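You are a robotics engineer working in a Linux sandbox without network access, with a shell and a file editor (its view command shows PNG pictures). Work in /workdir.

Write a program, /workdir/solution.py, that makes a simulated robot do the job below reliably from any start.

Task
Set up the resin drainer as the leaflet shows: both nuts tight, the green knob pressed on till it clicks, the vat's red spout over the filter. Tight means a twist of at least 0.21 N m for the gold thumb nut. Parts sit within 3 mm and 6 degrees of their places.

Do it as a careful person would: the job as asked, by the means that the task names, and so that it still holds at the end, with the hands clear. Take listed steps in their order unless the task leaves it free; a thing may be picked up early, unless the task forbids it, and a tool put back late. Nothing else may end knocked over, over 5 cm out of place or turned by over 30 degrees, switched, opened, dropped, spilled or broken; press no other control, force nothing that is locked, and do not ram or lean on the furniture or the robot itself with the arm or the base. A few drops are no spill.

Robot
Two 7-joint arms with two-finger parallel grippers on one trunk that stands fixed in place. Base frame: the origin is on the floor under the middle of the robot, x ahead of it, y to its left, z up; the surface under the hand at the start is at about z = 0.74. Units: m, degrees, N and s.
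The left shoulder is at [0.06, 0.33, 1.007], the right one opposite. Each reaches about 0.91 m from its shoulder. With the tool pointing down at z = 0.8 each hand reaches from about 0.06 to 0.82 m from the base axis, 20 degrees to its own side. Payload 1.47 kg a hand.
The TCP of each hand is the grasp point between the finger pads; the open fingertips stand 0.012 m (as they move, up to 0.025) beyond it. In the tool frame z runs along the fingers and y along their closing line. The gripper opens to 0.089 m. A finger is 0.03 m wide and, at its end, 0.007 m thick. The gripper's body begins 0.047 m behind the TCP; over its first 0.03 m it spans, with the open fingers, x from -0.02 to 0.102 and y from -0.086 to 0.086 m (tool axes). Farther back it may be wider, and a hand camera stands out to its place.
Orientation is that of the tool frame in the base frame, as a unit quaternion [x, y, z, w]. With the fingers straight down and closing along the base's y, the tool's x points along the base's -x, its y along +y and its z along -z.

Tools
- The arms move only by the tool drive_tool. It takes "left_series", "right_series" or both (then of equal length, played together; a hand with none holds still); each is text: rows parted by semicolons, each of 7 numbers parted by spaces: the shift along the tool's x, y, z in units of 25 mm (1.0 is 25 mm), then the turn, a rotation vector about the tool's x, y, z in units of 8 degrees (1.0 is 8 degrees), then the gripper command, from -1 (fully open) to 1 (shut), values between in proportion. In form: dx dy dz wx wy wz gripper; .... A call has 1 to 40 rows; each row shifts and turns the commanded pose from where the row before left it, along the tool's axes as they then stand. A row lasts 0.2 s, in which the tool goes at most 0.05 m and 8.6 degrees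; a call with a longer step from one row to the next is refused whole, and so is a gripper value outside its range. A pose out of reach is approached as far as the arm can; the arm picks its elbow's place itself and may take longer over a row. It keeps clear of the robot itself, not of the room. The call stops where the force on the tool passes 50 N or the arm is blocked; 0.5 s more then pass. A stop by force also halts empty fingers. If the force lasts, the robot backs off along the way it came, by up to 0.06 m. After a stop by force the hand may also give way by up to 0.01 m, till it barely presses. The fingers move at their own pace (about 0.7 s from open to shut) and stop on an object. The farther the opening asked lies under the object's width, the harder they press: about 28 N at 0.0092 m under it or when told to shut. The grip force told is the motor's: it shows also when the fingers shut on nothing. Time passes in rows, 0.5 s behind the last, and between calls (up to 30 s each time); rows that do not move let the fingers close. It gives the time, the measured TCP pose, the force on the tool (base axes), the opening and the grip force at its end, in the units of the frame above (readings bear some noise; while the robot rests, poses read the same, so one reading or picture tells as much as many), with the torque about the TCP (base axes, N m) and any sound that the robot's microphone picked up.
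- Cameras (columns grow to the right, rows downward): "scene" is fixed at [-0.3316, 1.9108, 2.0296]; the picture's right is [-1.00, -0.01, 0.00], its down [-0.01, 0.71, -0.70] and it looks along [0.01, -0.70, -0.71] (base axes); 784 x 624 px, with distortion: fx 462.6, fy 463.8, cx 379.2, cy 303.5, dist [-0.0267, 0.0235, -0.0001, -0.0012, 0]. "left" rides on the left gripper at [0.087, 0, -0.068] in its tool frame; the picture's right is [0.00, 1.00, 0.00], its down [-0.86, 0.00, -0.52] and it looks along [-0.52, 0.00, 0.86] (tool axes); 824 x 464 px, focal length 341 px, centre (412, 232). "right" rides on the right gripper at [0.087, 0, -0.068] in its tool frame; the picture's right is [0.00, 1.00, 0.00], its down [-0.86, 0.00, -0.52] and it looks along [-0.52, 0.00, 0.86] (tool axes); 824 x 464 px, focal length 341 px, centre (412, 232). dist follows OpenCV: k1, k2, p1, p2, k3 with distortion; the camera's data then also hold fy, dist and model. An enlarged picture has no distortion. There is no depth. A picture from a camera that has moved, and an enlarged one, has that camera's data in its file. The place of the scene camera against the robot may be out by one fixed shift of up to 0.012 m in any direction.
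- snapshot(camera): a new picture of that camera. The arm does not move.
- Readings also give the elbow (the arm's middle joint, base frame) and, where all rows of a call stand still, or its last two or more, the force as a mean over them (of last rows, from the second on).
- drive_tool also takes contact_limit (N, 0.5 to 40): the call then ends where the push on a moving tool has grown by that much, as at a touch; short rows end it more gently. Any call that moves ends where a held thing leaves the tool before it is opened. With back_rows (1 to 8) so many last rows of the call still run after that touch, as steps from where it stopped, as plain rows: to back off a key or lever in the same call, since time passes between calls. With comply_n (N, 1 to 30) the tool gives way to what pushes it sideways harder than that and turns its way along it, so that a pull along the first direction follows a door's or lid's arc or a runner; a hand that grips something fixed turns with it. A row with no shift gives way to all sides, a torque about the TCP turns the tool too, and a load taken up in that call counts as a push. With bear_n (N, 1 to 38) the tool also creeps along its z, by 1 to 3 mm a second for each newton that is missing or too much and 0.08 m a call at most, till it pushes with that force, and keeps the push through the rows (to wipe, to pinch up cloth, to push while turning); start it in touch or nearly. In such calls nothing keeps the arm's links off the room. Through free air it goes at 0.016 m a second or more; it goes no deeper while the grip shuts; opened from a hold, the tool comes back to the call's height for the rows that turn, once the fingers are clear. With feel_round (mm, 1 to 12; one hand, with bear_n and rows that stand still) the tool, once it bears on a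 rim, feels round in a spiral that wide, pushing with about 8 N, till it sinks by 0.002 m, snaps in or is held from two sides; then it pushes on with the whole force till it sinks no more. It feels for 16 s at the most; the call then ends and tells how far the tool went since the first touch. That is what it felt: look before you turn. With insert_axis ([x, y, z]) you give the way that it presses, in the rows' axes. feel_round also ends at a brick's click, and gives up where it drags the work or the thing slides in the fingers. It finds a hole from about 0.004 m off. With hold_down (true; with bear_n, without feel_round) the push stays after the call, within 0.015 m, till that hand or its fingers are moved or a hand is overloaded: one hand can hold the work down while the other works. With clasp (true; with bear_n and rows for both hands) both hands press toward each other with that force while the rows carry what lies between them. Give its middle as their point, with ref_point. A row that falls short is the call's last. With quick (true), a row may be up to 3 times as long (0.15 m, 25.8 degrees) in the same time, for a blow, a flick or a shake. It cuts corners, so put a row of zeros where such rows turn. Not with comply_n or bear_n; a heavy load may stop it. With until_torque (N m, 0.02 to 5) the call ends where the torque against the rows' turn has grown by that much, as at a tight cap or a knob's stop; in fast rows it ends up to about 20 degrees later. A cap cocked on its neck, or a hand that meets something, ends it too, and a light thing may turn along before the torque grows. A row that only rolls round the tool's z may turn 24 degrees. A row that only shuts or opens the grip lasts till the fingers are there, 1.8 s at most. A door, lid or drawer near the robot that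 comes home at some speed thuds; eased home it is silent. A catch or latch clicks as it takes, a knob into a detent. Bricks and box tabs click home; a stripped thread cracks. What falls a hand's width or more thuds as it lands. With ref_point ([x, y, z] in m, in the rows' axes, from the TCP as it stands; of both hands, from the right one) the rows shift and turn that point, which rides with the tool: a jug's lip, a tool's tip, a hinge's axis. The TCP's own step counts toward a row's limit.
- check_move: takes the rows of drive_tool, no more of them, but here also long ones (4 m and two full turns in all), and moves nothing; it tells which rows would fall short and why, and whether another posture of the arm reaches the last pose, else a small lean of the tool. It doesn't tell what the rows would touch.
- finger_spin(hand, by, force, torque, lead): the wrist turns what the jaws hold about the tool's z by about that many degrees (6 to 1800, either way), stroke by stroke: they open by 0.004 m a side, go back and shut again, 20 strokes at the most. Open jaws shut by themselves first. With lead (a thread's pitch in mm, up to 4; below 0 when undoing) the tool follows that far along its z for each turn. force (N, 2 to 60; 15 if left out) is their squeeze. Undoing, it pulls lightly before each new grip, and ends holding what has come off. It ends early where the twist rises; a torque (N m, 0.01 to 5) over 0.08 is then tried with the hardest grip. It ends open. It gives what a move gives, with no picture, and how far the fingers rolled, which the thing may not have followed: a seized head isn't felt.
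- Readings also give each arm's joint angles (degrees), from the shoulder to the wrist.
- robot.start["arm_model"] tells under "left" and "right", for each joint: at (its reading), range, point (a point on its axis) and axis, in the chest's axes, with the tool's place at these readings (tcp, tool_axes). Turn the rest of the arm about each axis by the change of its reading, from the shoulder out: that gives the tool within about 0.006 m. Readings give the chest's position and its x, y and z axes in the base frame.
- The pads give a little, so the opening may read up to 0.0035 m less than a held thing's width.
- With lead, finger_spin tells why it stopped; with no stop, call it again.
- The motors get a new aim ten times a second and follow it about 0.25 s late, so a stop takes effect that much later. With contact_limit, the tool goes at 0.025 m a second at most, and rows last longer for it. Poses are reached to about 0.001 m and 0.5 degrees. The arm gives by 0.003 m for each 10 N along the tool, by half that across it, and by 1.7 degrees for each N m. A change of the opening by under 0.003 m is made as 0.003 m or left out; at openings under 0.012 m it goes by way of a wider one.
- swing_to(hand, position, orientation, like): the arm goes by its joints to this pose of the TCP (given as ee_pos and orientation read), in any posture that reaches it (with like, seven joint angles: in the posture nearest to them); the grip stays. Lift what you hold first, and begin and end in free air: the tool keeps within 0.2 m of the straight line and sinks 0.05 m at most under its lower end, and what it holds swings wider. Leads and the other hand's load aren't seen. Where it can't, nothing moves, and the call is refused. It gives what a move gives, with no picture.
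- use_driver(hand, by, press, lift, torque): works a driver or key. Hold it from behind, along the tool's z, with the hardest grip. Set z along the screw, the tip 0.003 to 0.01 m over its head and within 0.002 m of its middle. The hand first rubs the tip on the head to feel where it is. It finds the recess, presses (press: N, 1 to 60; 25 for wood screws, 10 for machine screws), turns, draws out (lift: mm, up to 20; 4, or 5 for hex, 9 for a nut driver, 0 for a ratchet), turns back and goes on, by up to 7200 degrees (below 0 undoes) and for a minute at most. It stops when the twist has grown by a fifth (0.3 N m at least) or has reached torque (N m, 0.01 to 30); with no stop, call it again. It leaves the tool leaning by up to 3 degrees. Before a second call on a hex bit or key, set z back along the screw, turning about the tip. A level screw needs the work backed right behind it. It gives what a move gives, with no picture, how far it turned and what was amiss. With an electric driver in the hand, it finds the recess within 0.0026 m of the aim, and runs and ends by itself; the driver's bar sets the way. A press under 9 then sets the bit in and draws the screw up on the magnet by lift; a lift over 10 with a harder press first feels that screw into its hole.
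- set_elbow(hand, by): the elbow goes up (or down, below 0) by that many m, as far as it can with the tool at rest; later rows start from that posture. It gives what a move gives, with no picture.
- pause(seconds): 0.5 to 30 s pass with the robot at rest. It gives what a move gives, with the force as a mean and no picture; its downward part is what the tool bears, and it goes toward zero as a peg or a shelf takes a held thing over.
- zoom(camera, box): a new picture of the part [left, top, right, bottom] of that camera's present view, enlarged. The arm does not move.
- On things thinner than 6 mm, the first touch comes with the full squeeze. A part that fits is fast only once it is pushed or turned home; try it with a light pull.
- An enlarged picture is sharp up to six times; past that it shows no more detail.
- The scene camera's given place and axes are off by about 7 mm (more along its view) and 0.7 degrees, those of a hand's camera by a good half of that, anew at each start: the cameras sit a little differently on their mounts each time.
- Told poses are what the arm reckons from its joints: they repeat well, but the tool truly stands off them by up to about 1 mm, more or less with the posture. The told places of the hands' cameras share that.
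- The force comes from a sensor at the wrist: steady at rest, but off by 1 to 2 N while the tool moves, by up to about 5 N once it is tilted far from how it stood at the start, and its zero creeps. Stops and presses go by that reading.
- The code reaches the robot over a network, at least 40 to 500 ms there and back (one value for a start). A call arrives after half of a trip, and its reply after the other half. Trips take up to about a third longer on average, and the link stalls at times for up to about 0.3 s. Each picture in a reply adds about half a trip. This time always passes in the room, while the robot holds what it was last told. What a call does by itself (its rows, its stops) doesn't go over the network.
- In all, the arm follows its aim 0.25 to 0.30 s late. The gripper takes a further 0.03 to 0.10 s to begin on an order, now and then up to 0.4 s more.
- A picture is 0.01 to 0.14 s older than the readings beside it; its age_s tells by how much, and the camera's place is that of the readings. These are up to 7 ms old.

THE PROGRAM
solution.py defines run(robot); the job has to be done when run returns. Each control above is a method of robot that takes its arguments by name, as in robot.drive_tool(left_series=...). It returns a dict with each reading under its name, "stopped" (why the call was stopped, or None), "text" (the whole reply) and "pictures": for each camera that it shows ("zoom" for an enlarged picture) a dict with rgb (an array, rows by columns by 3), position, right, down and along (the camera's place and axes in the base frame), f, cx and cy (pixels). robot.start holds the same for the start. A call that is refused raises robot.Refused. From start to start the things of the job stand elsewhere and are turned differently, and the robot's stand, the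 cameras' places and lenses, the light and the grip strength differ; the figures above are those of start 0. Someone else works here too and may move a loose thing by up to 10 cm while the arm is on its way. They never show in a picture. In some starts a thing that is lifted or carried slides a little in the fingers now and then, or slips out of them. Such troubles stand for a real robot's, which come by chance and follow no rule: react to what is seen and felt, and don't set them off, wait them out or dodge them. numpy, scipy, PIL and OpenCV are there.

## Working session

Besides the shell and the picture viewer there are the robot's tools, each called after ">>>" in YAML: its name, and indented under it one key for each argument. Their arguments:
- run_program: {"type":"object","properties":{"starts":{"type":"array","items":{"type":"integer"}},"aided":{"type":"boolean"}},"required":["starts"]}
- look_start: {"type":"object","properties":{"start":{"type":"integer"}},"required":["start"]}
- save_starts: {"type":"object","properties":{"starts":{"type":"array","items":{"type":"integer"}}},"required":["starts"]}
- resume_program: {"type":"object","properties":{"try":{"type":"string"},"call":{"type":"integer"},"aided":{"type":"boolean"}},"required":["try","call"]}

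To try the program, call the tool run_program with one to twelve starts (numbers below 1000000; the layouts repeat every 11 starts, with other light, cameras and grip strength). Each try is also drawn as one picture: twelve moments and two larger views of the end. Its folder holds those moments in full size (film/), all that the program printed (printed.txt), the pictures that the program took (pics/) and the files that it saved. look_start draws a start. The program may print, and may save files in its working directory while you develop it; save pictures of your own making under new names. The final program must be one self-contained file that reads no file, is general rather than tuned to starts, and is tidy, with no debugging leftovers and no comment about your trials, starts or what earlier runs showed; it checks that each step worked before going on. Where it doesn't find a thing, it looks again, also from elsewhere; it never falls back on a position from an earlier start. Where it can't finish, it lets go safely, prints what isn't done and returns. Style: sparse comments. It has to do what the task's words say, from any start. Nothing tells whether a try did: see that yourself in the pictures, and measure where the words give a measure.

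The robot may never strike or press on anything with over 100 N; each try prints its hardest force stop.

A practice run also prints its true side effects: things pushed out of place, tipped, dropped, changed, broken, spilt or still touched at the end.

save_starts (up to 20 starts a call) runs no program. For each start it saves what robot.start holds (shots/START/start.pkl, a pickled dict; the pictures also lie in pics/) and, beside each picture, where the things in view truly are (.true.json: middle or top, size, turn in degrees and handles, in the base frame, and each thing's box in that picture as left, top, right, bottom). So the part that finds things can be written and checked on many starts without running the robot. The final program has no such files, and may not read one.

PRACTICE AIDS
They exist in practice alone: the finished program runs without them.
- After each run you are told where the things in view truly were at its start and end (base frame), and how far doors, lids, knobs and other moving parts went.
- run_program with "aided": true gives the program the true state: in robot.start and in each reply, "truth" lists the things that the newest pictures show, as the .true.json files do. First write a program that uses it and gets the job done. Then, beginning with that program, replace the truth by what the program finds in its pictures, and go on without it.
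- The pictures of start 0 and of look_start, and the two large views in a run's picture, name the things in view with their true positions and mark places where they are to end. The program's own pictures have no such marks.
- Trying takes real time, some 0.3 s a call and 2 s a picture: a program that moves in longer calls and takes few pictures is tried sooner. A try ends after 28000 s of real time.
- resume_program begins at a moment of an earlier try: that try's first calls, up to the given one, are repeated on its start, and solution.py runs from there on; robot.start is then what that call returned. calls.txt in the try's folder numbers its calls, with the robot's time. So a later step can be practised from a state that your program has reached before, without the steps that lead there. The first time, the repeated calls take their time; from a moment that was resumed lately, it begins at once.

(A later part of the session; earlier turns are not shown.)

```bash
cd /workdir; cat src/d_parts.py src/h_rig.py; cat dev/lg.py
```

```text
# ---------------------------------------------------------------- the kit

def box(dx, dy, low, high, at=(0, 0), corner=0.0, under=np.eye(4)):
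    """A solid to keep clear of: (pose, half sizes and corner radius)."""
    return (under @ shift(at[0] / 1000, at[1] / 1000, (low + high) / 2000),
            np.array([dx / 2, dy / 2, (high - low) / 2, corner]) / 1000)


def drum(radius, low, high, at=(0, 0)):
    return box(2 * radius, 2 * radius, low, high, at, radius)


def mm(x=0.0, y=0.0, z=0.0):
    return shift(x / 1000, y / 1000, z / 1000)


class Grip:
    """A way to hold a part: the tool's pose in the part's frame once the fingers are shut on it."""

    def __init__(self, width, low, tilt, cost=0.0, at=np.eye(4), beyond=18.0):
        self.width, self.tilt = width / 1000, tilt
        self.wide, self.loose = min(self.width + 0.016, WIDEST), min(self.width + 0.01, WIDEST)
        self.cost = cost + abs(tilt) / 30 + max(tilt, 0) / 90
        sin = np.sin(np.radians(tilt))
        tips = mm(beyond * sin, 0, low + 15 * abs(sin)) @ hand_down(0, tilt)
        self.pose = at @ tips @ shift(0, 0, -fingertip(self.width))


def grips(width, low, tilts, cost=0.0, **place):
    return [Grip(width, low, tilt, cost, **place) for tilt in tilts]


def shallow(width, low):
    """Grips that reach only just past the axis, for a part that lies on its side."""
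    return grips(width, low, (45, -45, 55, -55), 1.0, beyond=3)


class Part:
    """symmetry: how many turns about z look alike. rests: its poses on the bench, upright first."""

    def __init__(self, colours, pieces, solids, symmetry=1, holds=(), rests=()):
        mesh = (Mesh if solids else Wire)(*pieces)
        self.colours, self.mesh, self.solids = colours, mesh, solids
        self.symmetry, self.grips = symmetry, list(holds)
        self.round = symmetry > 4
        self.rests = [np.eye(4)]
        for turn in rests:
            x, y, _ = turn[:3, :3] @ mesh.middle
            self.rests.append(shift(-x, -y, -apply(turn, mesh.points)[:, 2].min()) @ turn)
        self.skin, self.facing = mesh.scatter(160)


def hole(radius, z, at):
    return lathe((radius + 0.5, z), (radius, z), (radius, z - 3), at=at)


def socket(dx, dy, inner_x, inner_y, top, at):
    return stack((0, 0, 14), (dx, dy, 14), (dx, dy, top), (inner_x, inner_y, top), (inner_x, inner_y, 14), at=at)


def ring(outer, inner, top, at):
    return lathe((0, 14), (outer, 14), (outer, top), (inner, top), (inner, 14), at=at)


SLOT, PEG, BOTTLE_RING, SPINDLE_RING = (-118, -40), (-66, -56), (0, -40), (100, -40)
SOCKETS = ((-92, 40), (92, 40))
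BLOCK_HOLES = ((-85, 45), (-20, 45))
RAMP = mm(0, -60.0, 9.4) @ rot_x(25)
TUBE = lathe((17.4, 0), (28.8, 0), (28.8, 110), (17.4, 110), (17.4, 0))
ROUND = 24
TILTS = (0, 15, -15, 30, -30, 45, -45, -55, 65, -65, -78, 90, -90)
MILD, STEEP = TILTS[:7], (65, -65, 90, -90)
ON_SIDE, HEAD_DOWN = rot_y(-90), rot_y(180)

PARTS = {
    "base": Part(
        ("grey", "black"),
        [stack((0, 0, 0), (280, 160, 0), (280, 160, 11.5), (279.3, 159.3, 12.8), (277.5, 157.5, 13.7), (275, 155, 14),
               (0, 0, 14)),
         socket(16, 62, 4.7, 51.3, 41.6, SLOT), lathe((0, 14), (13, 14), (13, 22.8), (0, 22.8), at=PEG),
         ring(32, 29, 26, BOTTLE_RING), ring(30.1, 16.3, 30, SPINDLE_RING),
         *[socket(32, 32, 20.7, 20.7, 35.6, at) for at in SOCKETS]],
        [box(280, 160, 0, 14), box(16, 62, 12, 42, SLOT), drum(13, 12, 23, PEG), drum(32, 12, 26, BOTTLE_RING),
         drum(30, 12, 30, SPINDLE_RING), *[box(32, 32, 12, 36, at) for at in SOCKETS]]),
    "block": Part(
        ("wood", "cream"),
        [brick(250, 150, 0, 34), hole(28, 34, (15, -38)), hole(10.4, 34, (-80, -38)), hole(17, 34, (45, 45))],
        [box(250, 150, 0, 34)]),
    "scraper": Part(
        ("orange",),
        [stack((0, 0, 0), (4, 49.5, 0), (4, 49.5, 36.6), (4, 20.6, 56.3), (0, 0, 56.3)),
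         bar((0, 0, 0, 56.3), (9.4, 18.2, 1, 56.3), (12.4, 21.2, 2.5, 58.3), (12.4, 21.2, 2.5, 121.8),
             (10.9, 19.7, 2, 123.2), (8.4, 17.2, 1, 123.8), (0, 0, 0, 123.8))],
        [box(4, 50, 0, 54), box(12, 21, 54, 124)], 2,
        grips(12.6, 84, TILTS, at=rot_z(90)) + grips(21.2, 84, MILD, 1.5)
        + grips(21.2, 64, (45, -45, 65, -65, 90, -90), 1.5, beyond=-8), [rot_y(-92)]),
    "cap": Part(
        ("red",), [lathe((0, 16), (14.2, 16), (14.2, 0), (16.5, 0), (16.5, 18.2), (0, 18.2))],
        [drum(16.5, 0, 18.2)], ROUND, grips(33, 3.5, TILTS) + shallow(33, 2), [ON_SIDE, HEAD_DOWN]),
    "spindle": Part(
        ("wood",), [lathe((0, 0), (16, 0), (16, 127.8), (13.1, 132), (6, 132), (6, 140.6), (4.5, 143), (0, 143))],
        [drum(16, 0, 132), drum(6, 132, 143)], ROUND,
        grips(32, 88, TILTS, beyond=12) + shallow(32, 72) + grips(32, 58, STEEP, 1, beyond=7), [ON_SIDE]),
    "bottle": Part(
        ("black", "white"), [lathe((0, 0), (27.1, 0), (27.1, 69.6), (13.6, 79.8), (13.6, 100), (10.1, 100), (10.1, 60))],
        [drum(27, 0, 72), drum(20, 72, 78), drum(13.5, 78, 100)], ROUND,
        grips(54, 42, TILTS) + grips(27, 82, TILTS, 0.8), [ON_SIDE]),
    "funnel": Part(
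        ("blue",),
        [lathe((0, 0), (9.4, 0), (9.4, 17.8), (15, 17.8), (15, 20.9), (11.7, 20.9), (30, 45), (30, 55), (27.6, 55),
               (27.6, 46), (8, 21))],
        [drum(9, 0, 18), drum(15, 18, 27), drum(21, 27, 34), drum(26, 34, 40), drum(30, 40, 55)], ROUND,
        grips(60, 38, TILTS) + shallow(60, 33) + grips(30, -8, (65, -65), 1, beyond=7), [rot_y(-65), HEAD_DOWN]),
    "roll": Part(
        ("white",), [TUBE], [drum(29, 0, 110)], ROUND, grips(58, 72, TILTS) + grips(58, 42, STEEP, 1), [ON_SIDE]),
    "pinched roll": Part(("white",), [TUBE * [1, 0.93, 1]], [drum(29, 0, 110)], ROUND),
    "knob": Part(
        ("lime",), [lathe((0, 11), (6.2, 11), (6.2, 0), (21, 0), (21, 10.8), (19, 16), (10, 18), (0, 18.7))],
        [drum(21, 0, 18)], ROUND, grips(42, 3, TILTS) + shallow(42, 2), [HEAD_DOWN, ON_SIDE]),
    "filter": Part(
        ("pink",),
        [lathe((0, 0), (10, 0), (24, 18), (27, 18), (27, 27), (30.1, 27), (30.1, 38.2), (24.2, 38.2), (24.2, 18.5),
               (0, 5))],
        [drum(18, 0, 10), drum(27, 10, 27), drum(30, 27, 38)], ROUND, grips(60, 29, TILTS), [rot_y(-47), HEAD_DOWN]),
    "post": Part(
        ("wood", "grey", "black"),
        [brick(19.4, 19.4, 0, 161.7), lathe((0, 161.7), (3.8, 161.7), (3.8, 183), (0, 183), sides=18)],
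        [box(20, 20, 0, 162), drum(4, 162, 184)], 4,
        grips(20, 126, TILTS, beyond=7) + grips(20, 85, (45, -45, *STEEP), 1, beyond=-4), [ON_SIDE]),
    "cradle": Part(
        ("yellow",),
        [brick(214, 36, 0, 7.6)] + [piece for s in (1, -1) for piece in (
            hole(4.7, 7.6, (s * 92, 0)), brick(4.8, 26.8, 7.6, 55, (s * 49.5, 0)),
            slab([(-60, 0), (45, 0), (45, 58.3), (-60, 9.4)], s * 28.5, 13),
            slab([(-74, 0), (-60, 0), (-60, 9.4), (-65.9, 22), (-74, 18.7)], s * 28.5, 13))],
        [box(214, 36, 0, 8)] + [solid for s in (1, -1) for solid in (
            box(5, 27, 0, 55, (s * 49.5, 0)), box(13, 14, 0, 22, (s * 28.5, -67)),
            box(13, 35, 0, 25, (s * 28.5, -42.5)), box(13, 35, 0, 42, (s * 28.5, -7.5)),
            box(13, 35, 0, 58, (s * 28.5, 27.5)))], 1,
        [grip for yaw in (90, 270) for grip in grips(70, 14, MILD, at=mm(0, 32) @ rot_z(yaw), beyond=0)]
        + [grip for yaw in (0, 180) for grip in grips(36, 2.5, (0,), 1.0, at=rot_z(yaw))]
        + [grip for yaw in (90, 270) for s in (1, -1)
           for grip in grips(13, 22, MILD, 1.5, at=mm(s * 28.5, 30) @ rot_z(yaw), beyond=0)]),
    "nut": Part(
        ("wood", "yellow", "orange"), [lathe((4, 0), (8.4, 0), (8.4, 4.6), (13.8, 4.6), (13.8, 14.5), (4, 14.5), (4, 0))],
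        [drum(14, 0, 14)], ROUND, grips(27.3, 5, TILTS) + shallow(27.3, 2), [ON_SIDE]),
    "vat": Part(
        ("black", "grey"),
        [stack((0, 0, 0), (91.8, 140, 0), (91.8, 140, 27.7), (68.2, 116.2, 27.7), (68.2, 116.2, 3.3), (0, 0, 3.3)),
         brick(26, 13, 15, 17.6, (0, -76.5))],
        [box(92, 140, 0, 3.3), box(26, 13, 12, 22, (0, -76.5))]
        + [solid for s in (1, -1) for solid in (box(12, 140, 0, 27, (s * 40, 0)), box(92, 12, 0, 27, (0, s * 64)))], 1,
        [grip for yaw in (0, 180) for grip in grips(12, 7, (0, 15, -15), 0.5, at=mm(0, 64) @ rot_z(yaw), beyond=0)]
        + [grip for yaw in (90, 270) for s in (1, -1) for y, cost in ((30, 0.2), (0, 0), (-30, 0.2)) for grip in grips(
            12, 7, (0, 25, -25, 45, -45, 55, -55), cost, at=mm(s * 40, y) @ rot_z(yaw), beyond=0)],
        [HEAD_DOWN]),
    "leaflet": Part(
        ("white",), [slab([(-100, 2), (-98, 2), (50, 260), (48, 260)], 0, 421)],
        [box(430, 20, 0, 308, under=mm(0, -97) @ rot_x(-29.5)), box(430, 200, 0, 25), box(430, 130, 0, 140, (0, 35))]),
    "fingers": Part(
        ("black",),
        [np.array(line) * [1, s, 1] for s in (1, -1) for line in (
            [(-14.4, 44.45, -25), (-14.4, 44.45, 10.9), (13, 44.45, 10.9)],
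            [(14.25, 47, 11.4), (14.25, 52.4, 11.4), (14.25, 52.4, 0)], [(12.2, 55.2, -4), (12.2, 55.2, -23)])], []),
}


class Seat:
    """A part's place on its parent, how deep it goes in (mm), and its play there (mm and degrees)."""

    def __init__(self, parent, at, depth, play):
        self.parent, self.at, self.depth, self.play = parent, at, depth / 1000, play


SEATS = {
    "cap": Seat("base", mm(*PEG, 14), 9, (1, 1, 0.5, 0.5, 0.5, 0)),
    "scraper": Seat("base", mm(*SLOT, 14), 28, (0.5, 0.7, 0.5, 1.5, 1.5, 1)),
    "bottle": Seat("base", mm(*BOTTLE_RING, 14), 12, (1, 1, 0, 0, 0, 0)),
    "spindle": Seat("base", mm(*SPINDLE_RING, 14), 16, (0.4, 0.4, 0, 0.6, 0.6, 0)),
    "funnel": Seat("bottle", mm(z=82), 18, (1, 1, 0.3, 0.7, 0.7, 0)),
    "roll": Seat("spindle", mm(z=16), 127, (1, 1, 0.3, 0.4, 0.4, 0)),
    "filter": Seat("funnel", mm(z=28), 27, (0.7, 0.7, 0.3, 0.7, 0.7, 0)),
    "knob": Seat("spindle", mm(z=132.2), 11, (1, 1, 0.5, 0, 0, 0)),
    "post1": Seat("base", mm(*SOCKETS[0], 14), 22, (0.3, 0.3, 0, 0.8, 0.8, 1.2)),
    "post2": Seat("base", mm(*SOCKETS[1], 14), 22, (0.3, 0.3, 0, 0.8, 0.8, 1.2)),
    "cradle": Seat("base", mm(0, 40, 176), 21, (2, 2, 0.5, 0.8, 0.3, 1.2)),
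    "nut1": Seat("cradle", mm(-92, 0, 7.7), 14, (1, 1, 0.5, 0, 0, 0)),
    "nut2": Seat("cradle", mm(92, 0, 7.7), 14, (1, 1, 0.5, 0, 0, 0)),
    "vat": Seat("cradle", RAMP @ mm(0, 70, 0), 25, (1, 2, 0.4, 0.4, 0.4, 1)),
}
STUD, THREAD, LEAD, SPOUT = np.array([0, 0, 0.183]), 0.008, 0.00125, np.array([0, -0.0765, 0.018])


def kind(name):
    return name.rstrip("12")


def part(name):
    return PARTS[kind(name)]


def alike(name, pose):
    """All poses of the thing that come to the same."""
    count = part(name).symmetry
    return pose @ rot_z(np.arange(count) * 360 / count)


def alike_within(name, a, b, distance):
    """Whether two poses of the thing differ by less than distance at every point."""
    skin = part(name).skin
    return np.linalg.norm(apply(alike(name, a), skin) - apply(b, skin), axis=2).max(1).min() < distance


def middle(name, pose):
    return apply(pose, part(name).mesh.middle[None])[0]


def skin_balls(name, pose):
    return np.column_stack([apply(pose, part(name).skin), np.full(len(part(name).skin), 0.002)])


# ---------------------------------------------------------------- the robot

class Rig:
    """The robot's calls, in terms of poses."""

    def __init__(self, robot):
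        self.robot, self.state = robot, dict(robot.start)
        chest = frame(self.state["chest position"], np.array(self.state["chest axes"]).T)
        self.chain = {hand: Chain(self.state["arm_model"][hand], chest) for hand in HANDS}
        self.lens = {hand: Lens() for hand in HANDS}
        self.asked = {hand: self.opening(hand) for hand in HANDS}
        self.heard, self.last = "", {}

    def call(self, name, **arguments):
        try:
            reply = getattr(self.robot, name)(**arguments)
        except self.robot.Refused as refusal:
            raise Trouble(f"{name} was refused: {refusal}") from None
        self.state.update(reply)
        self.heard += str(reply.get("heard") or "")
        return reply

    def tool(self, hand):
        return frame(self.state[hand + "_ee_pos"], Rotation.from_quat(self.state[hand + "_orientation"]).as_matrix())

    def joints(self, hand):
        return np.array(self.state[hand + "_joint angles"], float)

    def opening(self, hand):
        return float(self.state[hand + "_opening"])

    def force(self, hand):
        return np.array(self.state[hand + "_ft_force"], float)

    def twist_about(self, hand, centre):
        """The torque on the tool about the upright through a point."""
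        return self.state[hand + "_moment"][2] + np.cross(self.tool(hand)[:3, 3] - centre, self.force(hand))[2]

    def clicked(self):
        return "snap" in self.heard or "click" in self.heard

    def balls(self, hand, joints=None, every=1):
        links = self.chain[hand].links(self.joints(hand) if joints is None else joints)
        return np.concatenate([arm_balls(links), carried(links[3], gripper_balls(WIDEST)[::every])])

    def view(self, hand, picture):
        return View(picture, self.lens[hand], self.tool(hand), self.opening(hand), self.balls(other(hand)))

    def snapshot(self, hand):
        self.last[hand] = self.view(hand, self.call("snapshot", camera=hand)["pictures"][hand])
        return self.last[hand]

    def zoom(self, hand, point, half):
        """An enlarged picture of what lies within half (m) of a point, in the view that the hand has now."""
        last = self.last[hand]
        uv, depth = last.project(apply(last.tool @ inverse(self.tool(hand)), point[None])[0])
        size = np.clip(half * last.f / depth, last.size[1] / 11, last.size[1] / 2) * last.size / last.size[1]
        centre = np.clip(uv, size, last.size - size)
        box = [int(v) for v in (*centre - size, *centre + size)]
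        return self.view(hand, self.call("zoom", camera=hand, box=box)["pictures"]["zoom"])

    def rows(self, hand, steps, **options):
        """Play (shift, turn) steps, given along the tool's axes."""
        grip = np.clip(1 - 2 * self.asked[hand] / WIDEST, -1, 1)
        text = ";".join(" ".join(f"{v:.4f}" for v in (*step[:3] / 0.025, *np.degrees(step[3:]) / 8, grip))
                        for step in np.asarray(steps, float))
        return self.call("drive_tool", **{hand + "_series": text}, **options)

    def drive(self, hand, *goals, speed=0.1, rest=0, **options):
        """Straight lines through the goals."""
        here, steps = self.tool(hand), []
        for goal in goals:
            turn = turn_between(here, goal)
            count = int(max(apart(here, goal) / (0.2 * speed), np.degrees(np.linalg.norm(turn)) / 5)) + 1
            for k in range(count):
                along = blend(here, goal, k / count)[:3, :3].T @ (goal[:3, 3] - here[:3, 3])
                steps.append(np.concatenate([along, turn]) / count)
            here = goal
        steps += [np.zeros(6)] * rest
        for first in range(0, len(steps), 40):
            reply = self.rows(hand, steps[first:first + 40], **options)
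            if reply["stopped"]:
                break
        return reply

    def circle(self, hand, centre, degrees, rise, step=None, **options):
        """Turn the tool about the upright through centre. Tells how far it went, and whether it was stopped."""
        start = self.tool(hand)
        upright = lean(start) > 177 and np.linalg.norm(start[:2, 3] - centre[:2]) < 0.003
        count = int(abs(degrees) / (step or (7 if not upright else 13 if options else 22))) + 1
        batch = 10 if options and not upright else 40
        if upright:
            row = np.array([0, 0, -rise, 0, 0, -np.radians(degrees)]) / count
        else:
            move = inverse(start) @ shift(*centre + Z * rise / count) @ rot_z(degrees / count) @ shift(*-centre) @ start
            row = np.concatenate([move[:3, 3], turn_between(np.eye(4), move)])
        for first in range(0, count, batch):
            stopped = self.rows(hand, [row] * min(batch, count - first), **options)["stopped"]
            if stopped:
                break
        went = heading(self.tool(hand) @ inverse(start))
        return degrees / 2 + wrap(went - degrees / 2), bool(stopped)

    def jaws(self, hand, opening):
        self.asked[hand] = min(opening, WIDEST)
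        return self.rows(hand, np.zeros((1, 6)))

    def swing(self, hand, goal):
        """To a posture, in legs short enough for the arm to keep to the line in joint space."""
        chain, start = self.chain[hand], self.joints(hand)
        path = chain.tool(start + (goal - start) * np.linspace(0, 1, 21)[:, None])[:, :3, 3]
        line = path[0] + (path[-1] - path[0]) * np.linspace(0, 1, 21)[:, None]
        if np.linalg.norm(path - line, axis=1).max() > 0.14 or path[:, 2].min() < min(path[[0, -1], 2]) - 0.03:
            self.swing(hand, (start + goal) / 2)
            return self.swing(hand, goal)
        pose = chain.tool(goal)
        reply = self.call("swing_to", hand=hand, position=pose[:3, 3].tolist(), like=goal.tolist(),
                          orientation=Rotation.from_matrix(pose[:3, :3]).as_quat().tolist())
        if reply["stopped"]:
            raise Trouble(f"the {hand} arm stopped: {reply['stopped']}")
        return reply
import sys,re
# brief view of a log: lg.py FILE [from to] ; -a all lines
a=[x for x in sys.argv[1:] if x[0]!='-']; full='-a' in sys.argv
lo,hi=(float(a[1]),float(a[2])) if len(a)>2 else (0,1e9)
f=a[0] if a[0].endswith('txt') else f'/workdir/runs/{a[0].replace("_","_start")}/log.txt'
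for l in open(f):
    l=l.rstrip()
    try: t=float(l[:6])
    except: print(l); continue
    if not lo<=t<=hi: continue
    l=re.sub(r' +',' ',l); l=re.sub(r'STOP stopped in row (\d+) \(\w+ hand\): (the force on the tool changed|the torque).*?(HEARD|$)',r'STOP\1 \3',l); l=l.replace("{'contact_limit': ",'{').replace(' tilt 0.0/0','').replace(', ',' ').replace(' q ',' ')
    if '-m' not in sys.argv: l=re.sub(r' M \[.*?\]','',l)
    if full: print(l[:190]); continue
    show=any(k in l for k in ('PRINT','< lower','< confirm','< tighten','HEARD','> fetch','< wrench','> search','real ','GONE','faint','SLID','< find'))
    m=re.search(r'(refit|held) v\d+ (\w+) (\w+ )?\[([\d. ]*)\]',l)
    if m:
        s=[float(x) for x in m[4].split()]
        T=re.search(r'T\[(.*?)\]',l); T=max(abs(float(x)) for x in T[1].split()) if T else 0
        if m[1]=='refit' and (m[3]!='True ' or s[0]<0.5): show=True
        if m[1]=='held':
            d=max(abs(float(x)) for x in re.search(r' d\[(.*?)\]',l)[1].split())
            show=d>1.5
        if T>3.2 and '-t' in sys.argv: show=True
    if '< find' in l and t<40 and '-f' not in sys.argv: show=False
    if show: print(l[:170])
```

```bash
cd /workdir; cat dev/debug.py; cat dev/ed.py; python3 dev/lg.py 024_16 | head -120
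```

```text
import pickle, time, traceback, functools, json
np.set_printoptions(precision=2, suppress=True, linewidth=220)
LOG = open('log.txt', 'a'); D = dict(clock=0, n=0, pic=0, depth=0, job=None, truth=[], t0=time.time())
_print = print
def log(*a): _print(f"{D['clock']:6.1f}", ' ' * D['depth'], *a, file=LOG, flush=True)
def print(*a): log('PRINT', *a); _print(f"{D['clock']:.0f}", *a)
NAMES = {'drainer base':'base','square post':'post','small brown bottle':'bottle','blue funnel':'funnel','pink filter':'filter','yellow cradle':'cradle','small black vat':'vat','orange scraper':'scraper','red bottle top':'cap','wooden spindle':'spindle','short paper roll':'roll','gold thumb nut':'nut','green knob':'knob','wooden parts block':'block','leaflet':'leaflet'}
def vs_truth(name, pose):
    p = apply(pose, part(name).mesh.points); c = middle(name, pose)
    ts = [t for t in D['truth'] if NAMES.get(t['name']) == kind(name)]
    if not ts: return ''
    t = min(ts, key=lambda t: np.linalg.norm(np.array(t['centre']) - c))
    return f"T{((c - t['centre']) * 1000).round(1)} tilt {lean(pose):.1f}/{t['tilt']}" + ('' if part(name).round else f" yaw {wrap(heading(pose) - t['yaw'], 360 / part(name).symmetry):.1f}")
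def dd(a, b, name):
    return f"d{((middle(name, b) - middle(name, a)) * 1000).round(1)} {np.degrees(np.linalg.norm(turn_between(a, b))):.1f}deg"
_call = Rig.call
def call(self, name, **k):
    r = _call(self, name, **k); D['clock'] = r.get('clock', D['clock']); D['n'] += 1
    if 'truth' in r and r.get('pictures'): D['truth'] = r['truth']
    h = k.get('hand') or k.get('camera') or ('left' if 'left_series' in k else 'right')
    if name not in ('snapshot', 'zoom'):
        rows = k.get(h + '_series', '').count(';') + 1; o = {a: b for a, b in k.items() if a in ('contact_limit', 'until_torque')}
        log(f"#{D['n']}", name[:5], h[0], rows if name == 'drive_tool' else '', o or '', 'p', (np.array(r[h + '_ee_pos']) * 1000).round(1), 'F', r[h + '_ft_force'], 'M', r[h + '_moment'], 'w', round(r[h + '_opening'] * 1000, 1), r[h + '_grasp_force'],
            'q', np.array(r[h + '_joint angles']).round().astype(int).tolist() if name == 'swing_to' or 'until_torque' in k else '', ('STOP ' + r['stopped'][:110]) if r.get('stopped') else '', ('HEARD ' + str(r['heard'])) if r.get('heard') else '')
    return r
Rig.call = call
_view = Rig.view
def view(self, hand, picture):
    v = _view(self, hand, picture); D['pic'] += 1; v.id, v.hand, v.opening, v.call = D['pic'], hand, self.opening(hand), D['n']; return v
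Rig.view = view
def keep(v, tag):
    j = D['job']; bodies = j.world.bodies('leaflet') + v.screens[1:]
    im = np.clip(v.rgb * 1.25, 0, 255).astype('u1')
    for i, (m, p) in enumerate(bodies):
        if v.faces(m, p):
            o = Outline(v, m, p, bodies[:i] + bodies[i + 1:], 90)
            for u in v.project(apply(p, o.local))[0]: cv2.circle(im, (int(round(u[0])), int(round(u[1]))), 1, (255, 255, 0) if i >= len(j.world.bodies('leaflet')) else (0, 255, 255), -1)
    cv2.imwrite(f'v{v.id:03d}_{tag}.jpg', im[..., ::-1], [1, 85])
    pickle.dump(dict(call=v.call, told=v.told, f=v.f, centre=v.centre, hand=v.hand, tool=v.tool, opening=v.opening, arm=v.arm, mount=v.lens.mount, green=v.lens.green, poses=dict(j.world.poses), placed=set(j.world.placed), on=dict(j.world.on), low=j.world.low, high=j.world.high,
                     held=j.held and (j.held.name, j.held.pose, part(j.held.name).grips.index(j.held.grip)), gripped=j.held and j.held.gripped, truth=D['truth'], joints={h: j.rig.joints(h) for h in HANDS}), open(f'v{v.id:03d}.pkl', 'wb'))
def trace(cls, name, before=None, after=None):
    f = getattr(cls, name)
    def g(self, *a, **k):
        if isinstance(self, Worker): D['job'] = self
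        if before: log('>', name, before(self, *a, **k)); D['depth'] += 1
        t = time.process_time()
        try: r = f(self, *a, **k)
        finally:
            if before: D['depth'] -= 1
        if after:
            s = after(self, r, *a, **k)
            if s is not None: log('<', name, s, f'[{time.process_time() - t:.0f}s]' if time.process_time() - t > 2 else '')
        return r
    setattr(cls, name, g)
def desc(t): return 'None' if not t else f"{t.name} {t.pick.hand[0]} g{part(t.name).grips.index(t.pick.grip)}({t.pick.grip.tilt}) {t.pick.cost:.1f}+{t.put.cost:.1f}={t.cost:.1f} {sorted(t.blockers) or ''} to {t.goal[:2, 3].round(3)}"
for n in ('install', 'set_aside', 'screw', 'search'): trace(Job, n, lambda s, name, *a, **k: '==== ' + name)
for n in ('press_knob', 'put_away', 'insert', 'set_down', 'finish', 'release'): trace(Job, n, lambda s, *a, **k: '==')
trace(Job, 'fetch', lambda s, t, *a: desc(t))
trace(Job, 'survey', lambda s: '', lambda s, r: (sorted(s.world.lost), [np.r_[l.mount[:3, 3] * 1000, np.degrees(turn_between(np.eye(4), l.mount))].round(1).tolist() for l in s.rig.lens.values()], s.world.low, s.world.high))
trace(Job, 'lower', None, lambda s, r, goal, *a: f"height {r * 1000:.1f} off {((s.rig.tool(s.held.hand) @ s.held.pose - goal)[:2, 3] * 1000).round(1)}")
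trace(Job, 'tighten', None, lambda s, r, *a: r)
trace(Job, 'confirm', None, lambda s, r, hand, name: f"{name} seat {dd(s.world.seat(name), s.world.poses[name], name)}")
trace(Tactics, 'wrench', None, lambda s, r, name: r[0] and (r[0].hand, r[0].grip.tilt, r[1]))
trace(World, 'find', None, lambda s, r, name, *a, **k: f"{name} {r:.2f} " + (f"{middle(name, s.poses[name]).round(3)} on {s.on.get(name)} {vs_truth(name, s.poses[name])}" if name in s.poses else ''))
trace(Rig, 'circle', None, lambda s, r, h, c, *a, **k: f"{r[0]:.1f} {r[1]} twist {s.twist_about(h, c):.3f}")
_sup = Guess.support; _tint = tint
def support(self, *a): r = _sup(self, *a); D.setdefault('sup', []).append(round(float(r), 2)); D['npts'] = sum(len(o.local) for o in self.outlines); return r
def tint(*a): D['tint'] = r = _tint(*a); return r
Guess.support = support
_refit = World.refit
def refit(self, name, views, slack=None):
    a = self.poses[name]; D['sup'] = []; r = _refit(self, name, views, slack)
    if r is not None or slack: log(' refit', f'v{views[0].id}', name, bool(r) if r is not None else r, D['sup'], D.get('npts'), 'tint %.2f %.2f %d' % D['tint'], dd(a, self.poses[name], name), vs_truth(name, self.poses[name]))
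    return r
World.refit = refit
_fh = Worker.fit_held
def fit_held(self, views):
    h = self.held; a = h.pose; g = h.gripped; D['sup'] = []; _fh(self, views); view = views[0]
    log(' held', f'v{view.id}', h.name, D['sup'], 'SLID' * (g is not h.gripped), D.get('npts'), dd(a, h.pose, h.name), vs_truth(h.name, view.tool @ h.pose))
Worker.fit_held = fit_held
_pic = Worker.picture
def flush():
    for x in D.get('last') or (): keep(*x)
    D['last'] = None
def picture(self, hand, close=None):
    flush(); v = _pic(self, hand, close); D['last'] = [(x, (self.held.name if self.held else 'look') + '_z' * i) for i, x in enumerate(v)]; return v
Worker.picture = picture
_call2 = Rig.call
def call2(self, name, **k):
    flush(); return _call2(self, name, **k)
Rig.call = call2
_run = run
def run(robot):
    try: _run(robot)
    except Exception:
        log(traceback.format_exc()); _print('CRASH', traceback.format_exc()[-300:])
    finally: log('real', round(time.time() - D['t0']), 'cpu', round(time.process_time()), 'calls', D['n'], 'pics', D['pic'])

_gone = World.gone
def gone(self, name, views):
    r = _gone(self, name, views)
    if r or (name in BRIGHT and D['tint'][2] >= 15 and D['tint'][0] < 0.4): log(' GONE' if r else ' faint', f'v{views[0].id}', name, 'tint %.2f %.2f %d' % D['tint'])
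    return r
World.gone = gone
_search = Rig.snapshot
def snapshot(self, hand):
    v = _search(self, hand); j = D['job']
    if j.world.lost and j.world.poses: keep(v, 'search')
    return v
Rig.snapshot = snapshot

_route = Planner.route
def route(self, goal, opening, load, seed=0):
    r = _route(self, goal, opening, load, seed)
    if r is None:
        ends = np.array([self.now, goal]); log('NOROUTE', self.hand, ends.round().tolist(), self.clearance(ends, opening, load) * 1000, self.chain.tool(ends)[:, :3, 3].tolist())
        D['nr'] = D.get('nr', 0) + 1; pickle.dump((self.hand, ends, opening, load, dict(D['job'].world.poses), D['job'].world.room(), self.mate), open(f"noroute{D['nr']}.pkl", 'wb'))
    return r
Planner.route = route
def sub(f,a,b,n=1):
    import glob
    f=glob.glob(f'/workdir/src/{f}_*.py')[0]; s=open(f).read(); assert s.count(a)>=1,(f,a); open(f,'w').write(s.replace(a,b,n))
 28.3 > fetch cap l g14(-45) 9.0+1.1=10.1 ['post1'] to [0.6 0.12]
 28.3 > fetch post1 l g4(-30) 1.3+0.5=3.7 to [ 0.41 -0.36]
 72.5 < lower height 0.2 off [-0. -0.2]
 75.4 > fetch cap l g14(-45) 4.4+1.1=5.6 to [0.6 0.12]
 104.6 < lower height 0.1 off [-0.1 -0.4]
 107.5 < confirm cap seat d[-0.1 -0.8 0.6] 0.8deg
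 107.5 > fetch scraper l g0(0) 0.7+0.2=0.9 to [0.61 0.17]
 134.5 < lower height 0.4 off [-0.4 0.2]
 137.4 < confirm scraper seat d[1.4 0.2 2.1] 179.7deg
 137.4 > fetch bottle l g0(0) 0.2+0.3=0.6 to [0.61 0.05]
 153.5 faint v36 cap tint 0.19 0.00 33
 161.9 < lower height 0.1 off [-0.2 0.6]
 164.8 < confirm bottle seat d[ 0.3 0.8 -0.5] 105.0deg
 164.8 > fetch spindle l g0(0) 0.5+0.5=1.0 to [ 0.61 -0.05]
 183.6 GONE v44 cap tint 0.08 0.00 31
 183.6 PRINT the cap is not where it was; trying again
 194.3 < lower height 0.0 off [-0.1 1. ]
 197.4 > search ==== cap
 202.3 < find cap 1.20 [0.6 0.12 0.77] on base T[-0.2 0.1 2.1] tilt 1.8/0
 202.3 > fetch spindle l g0(0) 0.8+0.5=1.3 to [ 0.61 -0.05]
 228.4 < lower height -0.2 off [0.3 0.5]
 231.3 < confirm spindle seat d[0.7 0.8 0.2] 15.0deg
 231.3 > fetch funnel l g2(-15) 1.3+0.3=1.7 to [0.61 0.05]
 257.7 < lower height 0.3 off [-0.6 -0.3]
 260.7 < confirm funnel seat d[-0.4 0.1 -0.3] 120.0deg
 260.7 > fetch roll l g0(0) 0.3+0.4=0.7 to [ 0.61 -0.05]
 297.8 < lower height -0.8 off [ 0.3 -0.1]
 301.0 < confirm roll seat d[ 0.8 -0.5 1.4] 180.0deg
 301.0 > fetch filter r g0(0) 0.6+0.8=1.4 to [0.61 0.05]
 335.8 < lower height 0.4 off [ 0.5 -0.2]
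 338.9 < confirm filter seat d[ 0.3 -0.5 0.8] 150.0deg
 338.9 > fetch knob l g2(-15) 1.2+0.3=1.5 to [ 0.61 -0.05]
 369.6 < lower height 1.3 off [0.5 0.1]
 372.7 < confirm knob seat d[ 0.2 -0.1 2.8] 120.0deg
 382.9 #256 drive l 22 {16} p [616.2 -48.6 928.9] F [0.1 0.7 0.1] w 0.0 22.8 STOP15 HEARD snap
 384.4 < confirm knob seat d[-0.2 -0.2 0.5] 120.0deg
 384.4 > fetch post1 l g0(0) 0.4+0.4=0.7 to [0.69 0.14]
 415.7 < lower height -0.2 off [ 0.3 -0.3]
 418.7 < confirm post1 seat d[-0.1 0.4 0.1] 90.3deg
 418.7 > fetch post2 r g2(-15) 0.9+0.5=1.4 to [ 0.69 -0.04]
 437.7 GONE v106 cap tint 0.08 0.00 52
 437.7 PRINT the cap is not where it was; trying again
 447.2 < lower height 0.2 off [-0.5 0.6]
 450.3 > search ==== cap
 453.6 < find cap 1.20 [0.6 0.12 0.77] on base T[-0.4 -1.1 1.7] tilt 1.6/0
 453.6 > fetch post2 r g1(15) 1.0+0.5=1.4 to [ 0.69 -0.04]
 481.9 < lower height -0.0 off [0.7 0.2]
 485.0 < confirm post2 seat d[ 0.5 1.2 -1.6] 179.6deg
 485.0 > fetch cradle l g9(-15) 1.1+0.7=1.8 to [0.69 0.05]
 496.7 < find cradle 1.15 [ 0.43 -0.14 0.77] on None T[ 1.1 -0.6 0.1] yaw 0.0
 500.1 PRINT the fingers met something on their way to the cradle; trying again
 500.1 > fetch cradle l g9(-15) 1.3+0.7=2.0 to [0.69 0.05]
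 505.0 < find cradle 0.00
 508.4 PRINT the fingers met something on their way to the cradle; trying again
 508.4 > fetch cradle l g9(-15) 1.8+0.7=2.5 to [0.69 0.05]
 513.7 < find cradle 1.15 [ 0.42 -0.15 0.77] on None T[0.5 0.2 0.1] yaw 0.2
 517.0 PRINT the fingers met something on their way to the cradle; trying again
 517.0 > fetch cradle l g9(-15) 2.3+0.7=3.0 to [0.69 0.05]
 523.0 < find cradle 1.15 [ 0.43 -0.15 0.77] on None T[0.2 0.6 0.1] yaw -0.0
 526.6 PRINT the fingers met something on their way to the cradle; trying again
 526.6 > fetch cradle l g1(15) 1.6+1.6=3.2 to [0.69 0.05]
 536.0 < find cradle 1.16 [ 0.43 -0.15 0.77] on None T[ 1.1 -0.2 0.1] yaw 0.0
 539.6 PRINT the fingers met something on their way to the cradle; trying again
 539.6 > fetch cradle l g1(15) 1.5+1.6=3.1 to [0.69 0.05]
 545.7 < find cradle 1.16 [ 0.43 -0.15 0.77] on None T[ 1.1 -0.2 0.1] yaw 0.1
 549.1 PRINT the fingers met something on their way to the cradle; trying again
 549.1 > fetch cradle l g1(15) 2.0+1.6=3.6 to [0.69 0.05]
 555.3 < find cradle 1.16 [ 0.43 -0.15 0.77] on None T[0.9 0.4 0.1] yaw -0.3
 558.8 PRINT the fingers met something on their way to the cradle; trying again
 558.8 > fetch cradle l g39(-15) 3.3+0.6=3.9 to [0.69 0.05]
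 572.3 < find cradle 1.15 [ 0.43 -0.15 0.77] on None T[0.5 0.1 0.1] yaw -0.2
 576.3 PRINT the fingers met something on their way to the cradle; trying again
 576.3 > fetch cradle l g32(-15) 2.6+0.7=3.4 to [0.69 0.05]
 587.9 held v138 cradle [0.94 0.26 0.96 0.4] SLID 310 d[-6.6 0.1 -1.9] 0.5deg T[ 0.2 0.5 -0.6] tilt 0.1/0 yaw 0.0
 605.8 < lower height -1.2 off [-0.1 0.8]
 610.6 < confirm cradle seat d[3.8 0.4 0.5] 0.3deg
 610.6 > fetch nut1 l g4(-30) 2.0+0.4=2.4 to [0.69 0.14]
 642.6 < lower height 4.7 off [ 0.7 -0.2]
 645.6 < lower height 4.6 off [0.5 0.2]
 648.6 < lower height 4.8 off [-0.4 0.5]
 651.7 < lower height 4.6 off [ 0.2 -0.5]
 654.8 < lower height 4.6 off [ 0.2 -0.1]
 659.0 < lower height -0.7 off [ 0.4 -0. ]
 662.2 < confirm nut1 seat d[-0.1 0.2 7.9] 89.6deg
 662.2 < wrench ('left' 0 np.float64(300.0))
 782.1 < tighten (np.float64(-8.663938776291332) np.float64(0.31015938732127657))
 784.8 < confirm nut1 seat d[-0.8 -0.7 -0.4] 0.7deg
 784.8 > fetch nut2 r g2(-15) 1.0+0.3=1.4 to [ 0.69 -0.04]
 807.2 GONE v166 cap tint 0.01 0.01 48
 807.2 PRINT the cap is not where it was; trying again
 816.0 < lower height -0.2 off [0. 0.2]
 818.9 > search ==== cap
 821.7 < find cap 1.20 [0.6 0.12 0.77] on base T[-0.3 -0.9 1.8] tilt 2.2/0
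 821.7 > fetch nut2 r g1(15) 1.1+0.5=1.6 to [ 0.7 -0.04]
 849.3 < lower height 4.4 off [-0.4 -0.1]
 852.3 < lower height 4.1 off [ 0.2 -0. ]
 855.3 < lower height 4.2 off [0. 0.1]
 859.3 < lower height 4.4 off [0.5 0.5]
 862.3 < lower height 4.1 off [ 0.2 -0.2]
 865.3 < lower height 4.0 off [0.3 0.1]
 868.3 < lower height 4.3 off [-0.1 -0. ]
 872.4 < lower height 4.0 off [0.8 0.1]
 875.3 < lower height 4.1 off [0.5 0. ]
 878.4 < lower height 4.0 off [0.2 0.2]
 882.3 < lower height 4.2 off [0.4 0.1]
 886.5 < lower height 4.0 off [0.5 0.1]
 889.7 < lower height 4.2 off [ 0.1 -0.2]
 892.7 < lower height 3.9 off [0.6 0.2]
 903.9 < lower height 4.1 off [-0. -0.5]
 908.1 < lower height 4.0 off [0.1 0.2]
 911.2 < lower height 4.0 off [0.6 0.1]
 915.3 < lower height 4.0 off [-0.2 0.1]
 918.5 < lower height 4.1 off [ 0.2 -0. ]
 923.1 < lower height -1.4 off [-0.4 0.5]
 926.2 < confirm nut2 seat d[-0.7 -0.1 8.1] 90.0deg
 926.2 < wrench ('right' -15 np.float64(142.5))
1189.3 < tighten (np.float64(-11.060792513153586) np.float64(0.33003888284454974))
1192.0 < confirm nut2 seat d[-1.1 -1.1 0.5] 0.9deg
1192.0 > fetch vat r g87(-45) 2.3+1.1=3.4 to [0.7 0.05]
1204.0 < find vat 0.83 [ 0.74 -0.19 0.75] on None T[ 0.1 0.6 -0.1] yaw 0.1Exception ignored on flushing sys.stdout:
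BrokenPipeError: [Errno 32] Broken pipe
```

```bash
cd /workdir; python3 dev/lg.py 024_16 485 528 -a; python3 dev/lg.py 024_16 1192 1225 -a
```

```text
 485.0 #332 drive r 6 p [693.2 -61.1 965.8] F [0.0 -0.4 -0.3] w 30.4 0.1 q
 485.0 refit v117 base True [0.75] 203 tint 0.92 0.03 27 d[-0.7 0.7 0. ] 0.0deg T[-0.9 1.1 -0.2] yaw 0.0
 485.0 refit v117 post2 True [0.98] 182 tint 0.30 0.63 38 d[ 0.5 1.2 -1.6] 1.2deg T[-0.4 1.3 -1.1] tilt 1.1/0 yaw -0.3
 485.0 < confirm post2 seat d[ 0.5 1.2 -1.6] 179.6deg
 485.0 > install ==== cradle
 485.0 > fetch cradle l g9(-15) 1.1+0.7=1.8 to [0.69 0.05]
 488.8 #334 swing r p [ 269.5 -400.2 1160.1] F [-0.3 -0.1 0.0] w 30.4 0.1 [3 -46 -10 121 -8 104 71]
 490.6 #335 swing l p [ 491.3 165.4 1058.3] F [-0.2 0.3 0.8] w 30.4 0.0 [15 -8 6 112 0 71 -28]
 492.2 #336 swing l p [ 429.5 -167.1 842.7] F [0.6 0.6 0.3] w 30.4 0.1 [38 30 15 102 4 38 -46]
 493.6 #337 drive l 1 p [ 429. -166.7 843.2] F [0.2 0.8 0.0] w 86.0 0.0 q
 493.6 refit v118 cradle True [0.89] 496 tint 0.88 0.00 40 d[ 0.6 -0.3 -0. ] 0.1deg T[0.8 0.5 0.1] yaw 0.5
 496.7 #339 drive l 9 {6} p [ 429.7 -176.6 813.3] F [-0.7 0.2 2.5] w 82.0 0.1 STOP9 
 496.7 < find cradle 1.15 [ 0.43 -0.14 0.77] on None T[ 1.1 -0.6 0.1] yaw 0.0
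 500.1 #341 drive l 2 {15} p [ 429.9 -165.1 841.6] F [0.4 0.7 0.0] w 86.4 0.1 q
 500.1 PRINT the fingers met something on their way to the cradle; trying again
 500.1 > install ==== cradle
 500.1 > fetch cradle l g9(-15) 1.3+0.7=2.0 to [0.69 0.05]
 501.9 #342 swing l p [ 429.7 -167.2 842.8] F [0.1 0.9 0.2] w 86.4 0.0 [37 30 15 102 4 38 -46]
 501.9 refit v120 cradle True [0.89] 503 tint 0.87 0.00 40 d[-1.9 -0.7 0. ] 0.6deg T[ 0.9 -0.2 0.1] yaw 0.1
 505.0 #344 drive l 9 {6} p [ 428.3 -177.1 811.9] F [0.1 0.1 0.9] w 86.4 0.3 STOP9 
 505.0 < find cradle 0.00
 508.4 #346 drive l 2 {15} p [ 429.5 -166. 842.3] F [0.1 0.4 -0.3] w 86.4 0.1 q
 508.4 PRINT the fingers met something on their way to the cradle; trying again
 508.4 > install ==== cradle
 508.4 > fetch cradle l g9(-15) 1.8+0.7=2.5 to [0.69 0.05]
 510.6 #347 swing l p [ 427.8 -167.9 843.3] F [0.1 0.4 -0.4] w 86.4 0.1 [37 30 16 102 4 37 -45]
 510.6 refit v122 cradle True [0.85] 498 tint 0.88 0.00 40 d[-0.9 -0.4 0. ] 0.1deg T[0. 0.4 0.1] yaw 0.1
 513.7 #349 drive l 9 {6} p [ 428.9 -177.1 814.5] F [-0.5 -0.7 2.0] w 79.2 0.0 STOP9 
 513.7 < find cradle 1.15 [ 0.42 -0.15 0.77] on None T[0.5 0.2 0.1] yaw 0.2
 517.0 #351 drive l 2 {15} p [ 426.9 -167. 840.3] F [0.3 0.8 -0.2] w 85.6 0.1 q
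 517.0 PRINT the fingers met something on their way to the cradle; trying again
 517.0 > install ==== cradle
 517.0 > fetch cradle l g9(-15) 2.3+0.7=3.0 to [0.69 0.05]
 519.9 #352 swing l p [ 427.8 -167.9 843.7] F [0.0 0.7 0.1] w 85.6 0.1 [39 30 14 103 5 37 -46]
 519.9 refit v124 cradle True [0.88] 496 tint 0.88 0.00 40 d[-2.4 -1.1 -0. ] 0.1deg T[0.6 0.3 0.1] yaw 0.2
 523.0 #354 drive l 9 {6} p [ 426.2 -180.1 812.2] F [-0.1 0.5 0.1] w 85.6 0.0 STOP9 
 523.0 < find cradle 1.15 [ 0.43 -0.15 0.77] on None T[0.2 0.6 0.1] yaw -0.0
 526.6 #356 drive l 2 {15} p [ 427.9 -167.9 843.4] F [0.2 0.4 0.0] w 85.6 0.0 q
 526.6 PRINT the fingers met something on their way to the cradle; trying again
 526.6 > install ==== cradle
 526.6 > fetch cradle l g1(15) 1.6+1.6=3.2 to [0.69 0.05]
1192.0 #739 drive r 5 p [ 685.6 -54.8 1005.7] F [0.0 -0.2 -1.2] w 37.6 0.1 q
1192.0 refit v202 base True [0.89] 120 tint 0.93 0.00 8 d[-0.1 0.2 0. ] 0.8deg T[-0.9 -0.4 -0.2] yaw -0.0
1192.0 refit v202 cradle True [0.99] 414 tint 0.81 0.00 37 d[ 0. -0.4 0.1] 0.7deg T[ 0.1 -0.8 1. ] tilt 0.2/0 yaw 0.2
1192.0 refit v202 nut2 True [0.98] 101 tint 0.94 0.00 36 d[-1.1 -1.1 0.5] 0.9deg T[-0.2 -0.8 1.4] tilt 0.8/0
1192.0 < confirm nut2 seat d[-1.1 -1.1 0.5] 0.9deg
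1192.0 > install ==== vat
1192.0 > fetch vat r g87(-45) 2.3+1.1=3.4 to [0.7 0.05]
1195.6 #741 drive r 1 p [ 685.7 -54.7 1006.2] F [-0.5 0.2 -0.7] w 27.6 0.0 q
1196.6 #742 swing r p [ 682.3 -59. 1021. ] F [-0.1 0.0 -1.0] w 27.6 0.0 [19 34 2 65 9 70 -40]
1199.2 #743 swing r p [ 699.7 -288.8 823.9] F [-0.3 -0.3 -0.5] w 27.6 0.0 [-10 50 0 74 47 73 -121]
1199.2 refit v203 vat True [0.9] 621 tint 1.00 0.00 58 d[0.2 0.2 0. ] 0.1deg T[ 0.3 -0.1 -0.2] yaw -0.2
1202.1 #745 drive r 9 {6} p [ 700.4 -258.5 796.5] F [-0.2 -0.4 -0.3] w 27.6 0.1 q
1202.1 refit v204 vat True [0.91] 355 tint 0.99 0.00 56 d[-0. 0.2 0. ] 0.1deg T[ 0.3 0.1 -0.2] yaw -0.3
1204.0 #747 drive r 6 {6} p [ 701.4 -255.3 796.2] F [-0.4 -0.3 -0.1] w 27.6 0.1 STOP3 
1204.0 < find vat 0.83 [ 0.74 -0.19 0.75] on None T[ 0.1 0.6 -0.1] yaw 0.1
1207.8 #749 drive r 3 {15} p [ 700.1 -289.1 822.9] F [-0.3 0.0 -0.5] w 27.6 0.0 q
1207.8 PRINT the fingers met something on their way to the vat; trying again
1207.8 > install ==== vat
1207.8 > fetch vat r g87(-45) 2.5+1.1=3.6 to [0.7 0.05]
1210.4 #750 swing r p [ 700.2 -288.6 824.7] F [-0.2 -0.1 -0.5] w 27.6 0.2 [-11 50 1 75 46 72 -122]
1210.4 refit v206 vat True [0.9] 630 tint 1.00 0.00 59 d[0.8 3.3 0. ] 0.5deg T[ 0.1 0.4 -0.2] yaw 0.2
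1213.4 #752 drive r 9 {6} p [ 701.4 -255.4 796.1] F [-0.2 -1.3 1.3] w 27.6 0.2 q
1213.4 refit v207 vat True [0.91] 357 tint 1.00 0.00 56 d[0.5 0.6 0. ] 0.0deg T[-0.4 -0. -0.2] yaw 0.2
1215.1 #754 drive r 6 {6} p [ 702.2 -250.9 796.3] F [-0.3 0.5 1.0] w 27.6 0.1 STOP3 
1215.1 < find vat 0.82 [ 0.74 -0.19 0.75] on None T[ 0.3 0.2 -0.1] yaw 0.3
1219.2 #756 drive r 3 {15} p [ 701.1 -289.8 824.6] F [-0.3 0.1 -0.4] w 27.6 0.0 q
1219.2 PRINT the fingers met something on their way to the vat; trying again
1219.2 > install ==== vat
1219.2 > fetch vat r g89(-55) 2.7+1.1=3.8 to [0.7 0.05]
1222.2 #757 swing r p [ 701.6 -249.9 847.5] F [-0.4 0.5 0.0] w 27.6 0.0 [-5 51 -8 73 61 81 -125]
1222.2 refit v209 vat True [0.9] 481 tint 1.00 0.00 50 d[0.6 5.4 0. ] 0.1deg T[ 0.2 0.4 -0.2] yaw 0.3
```

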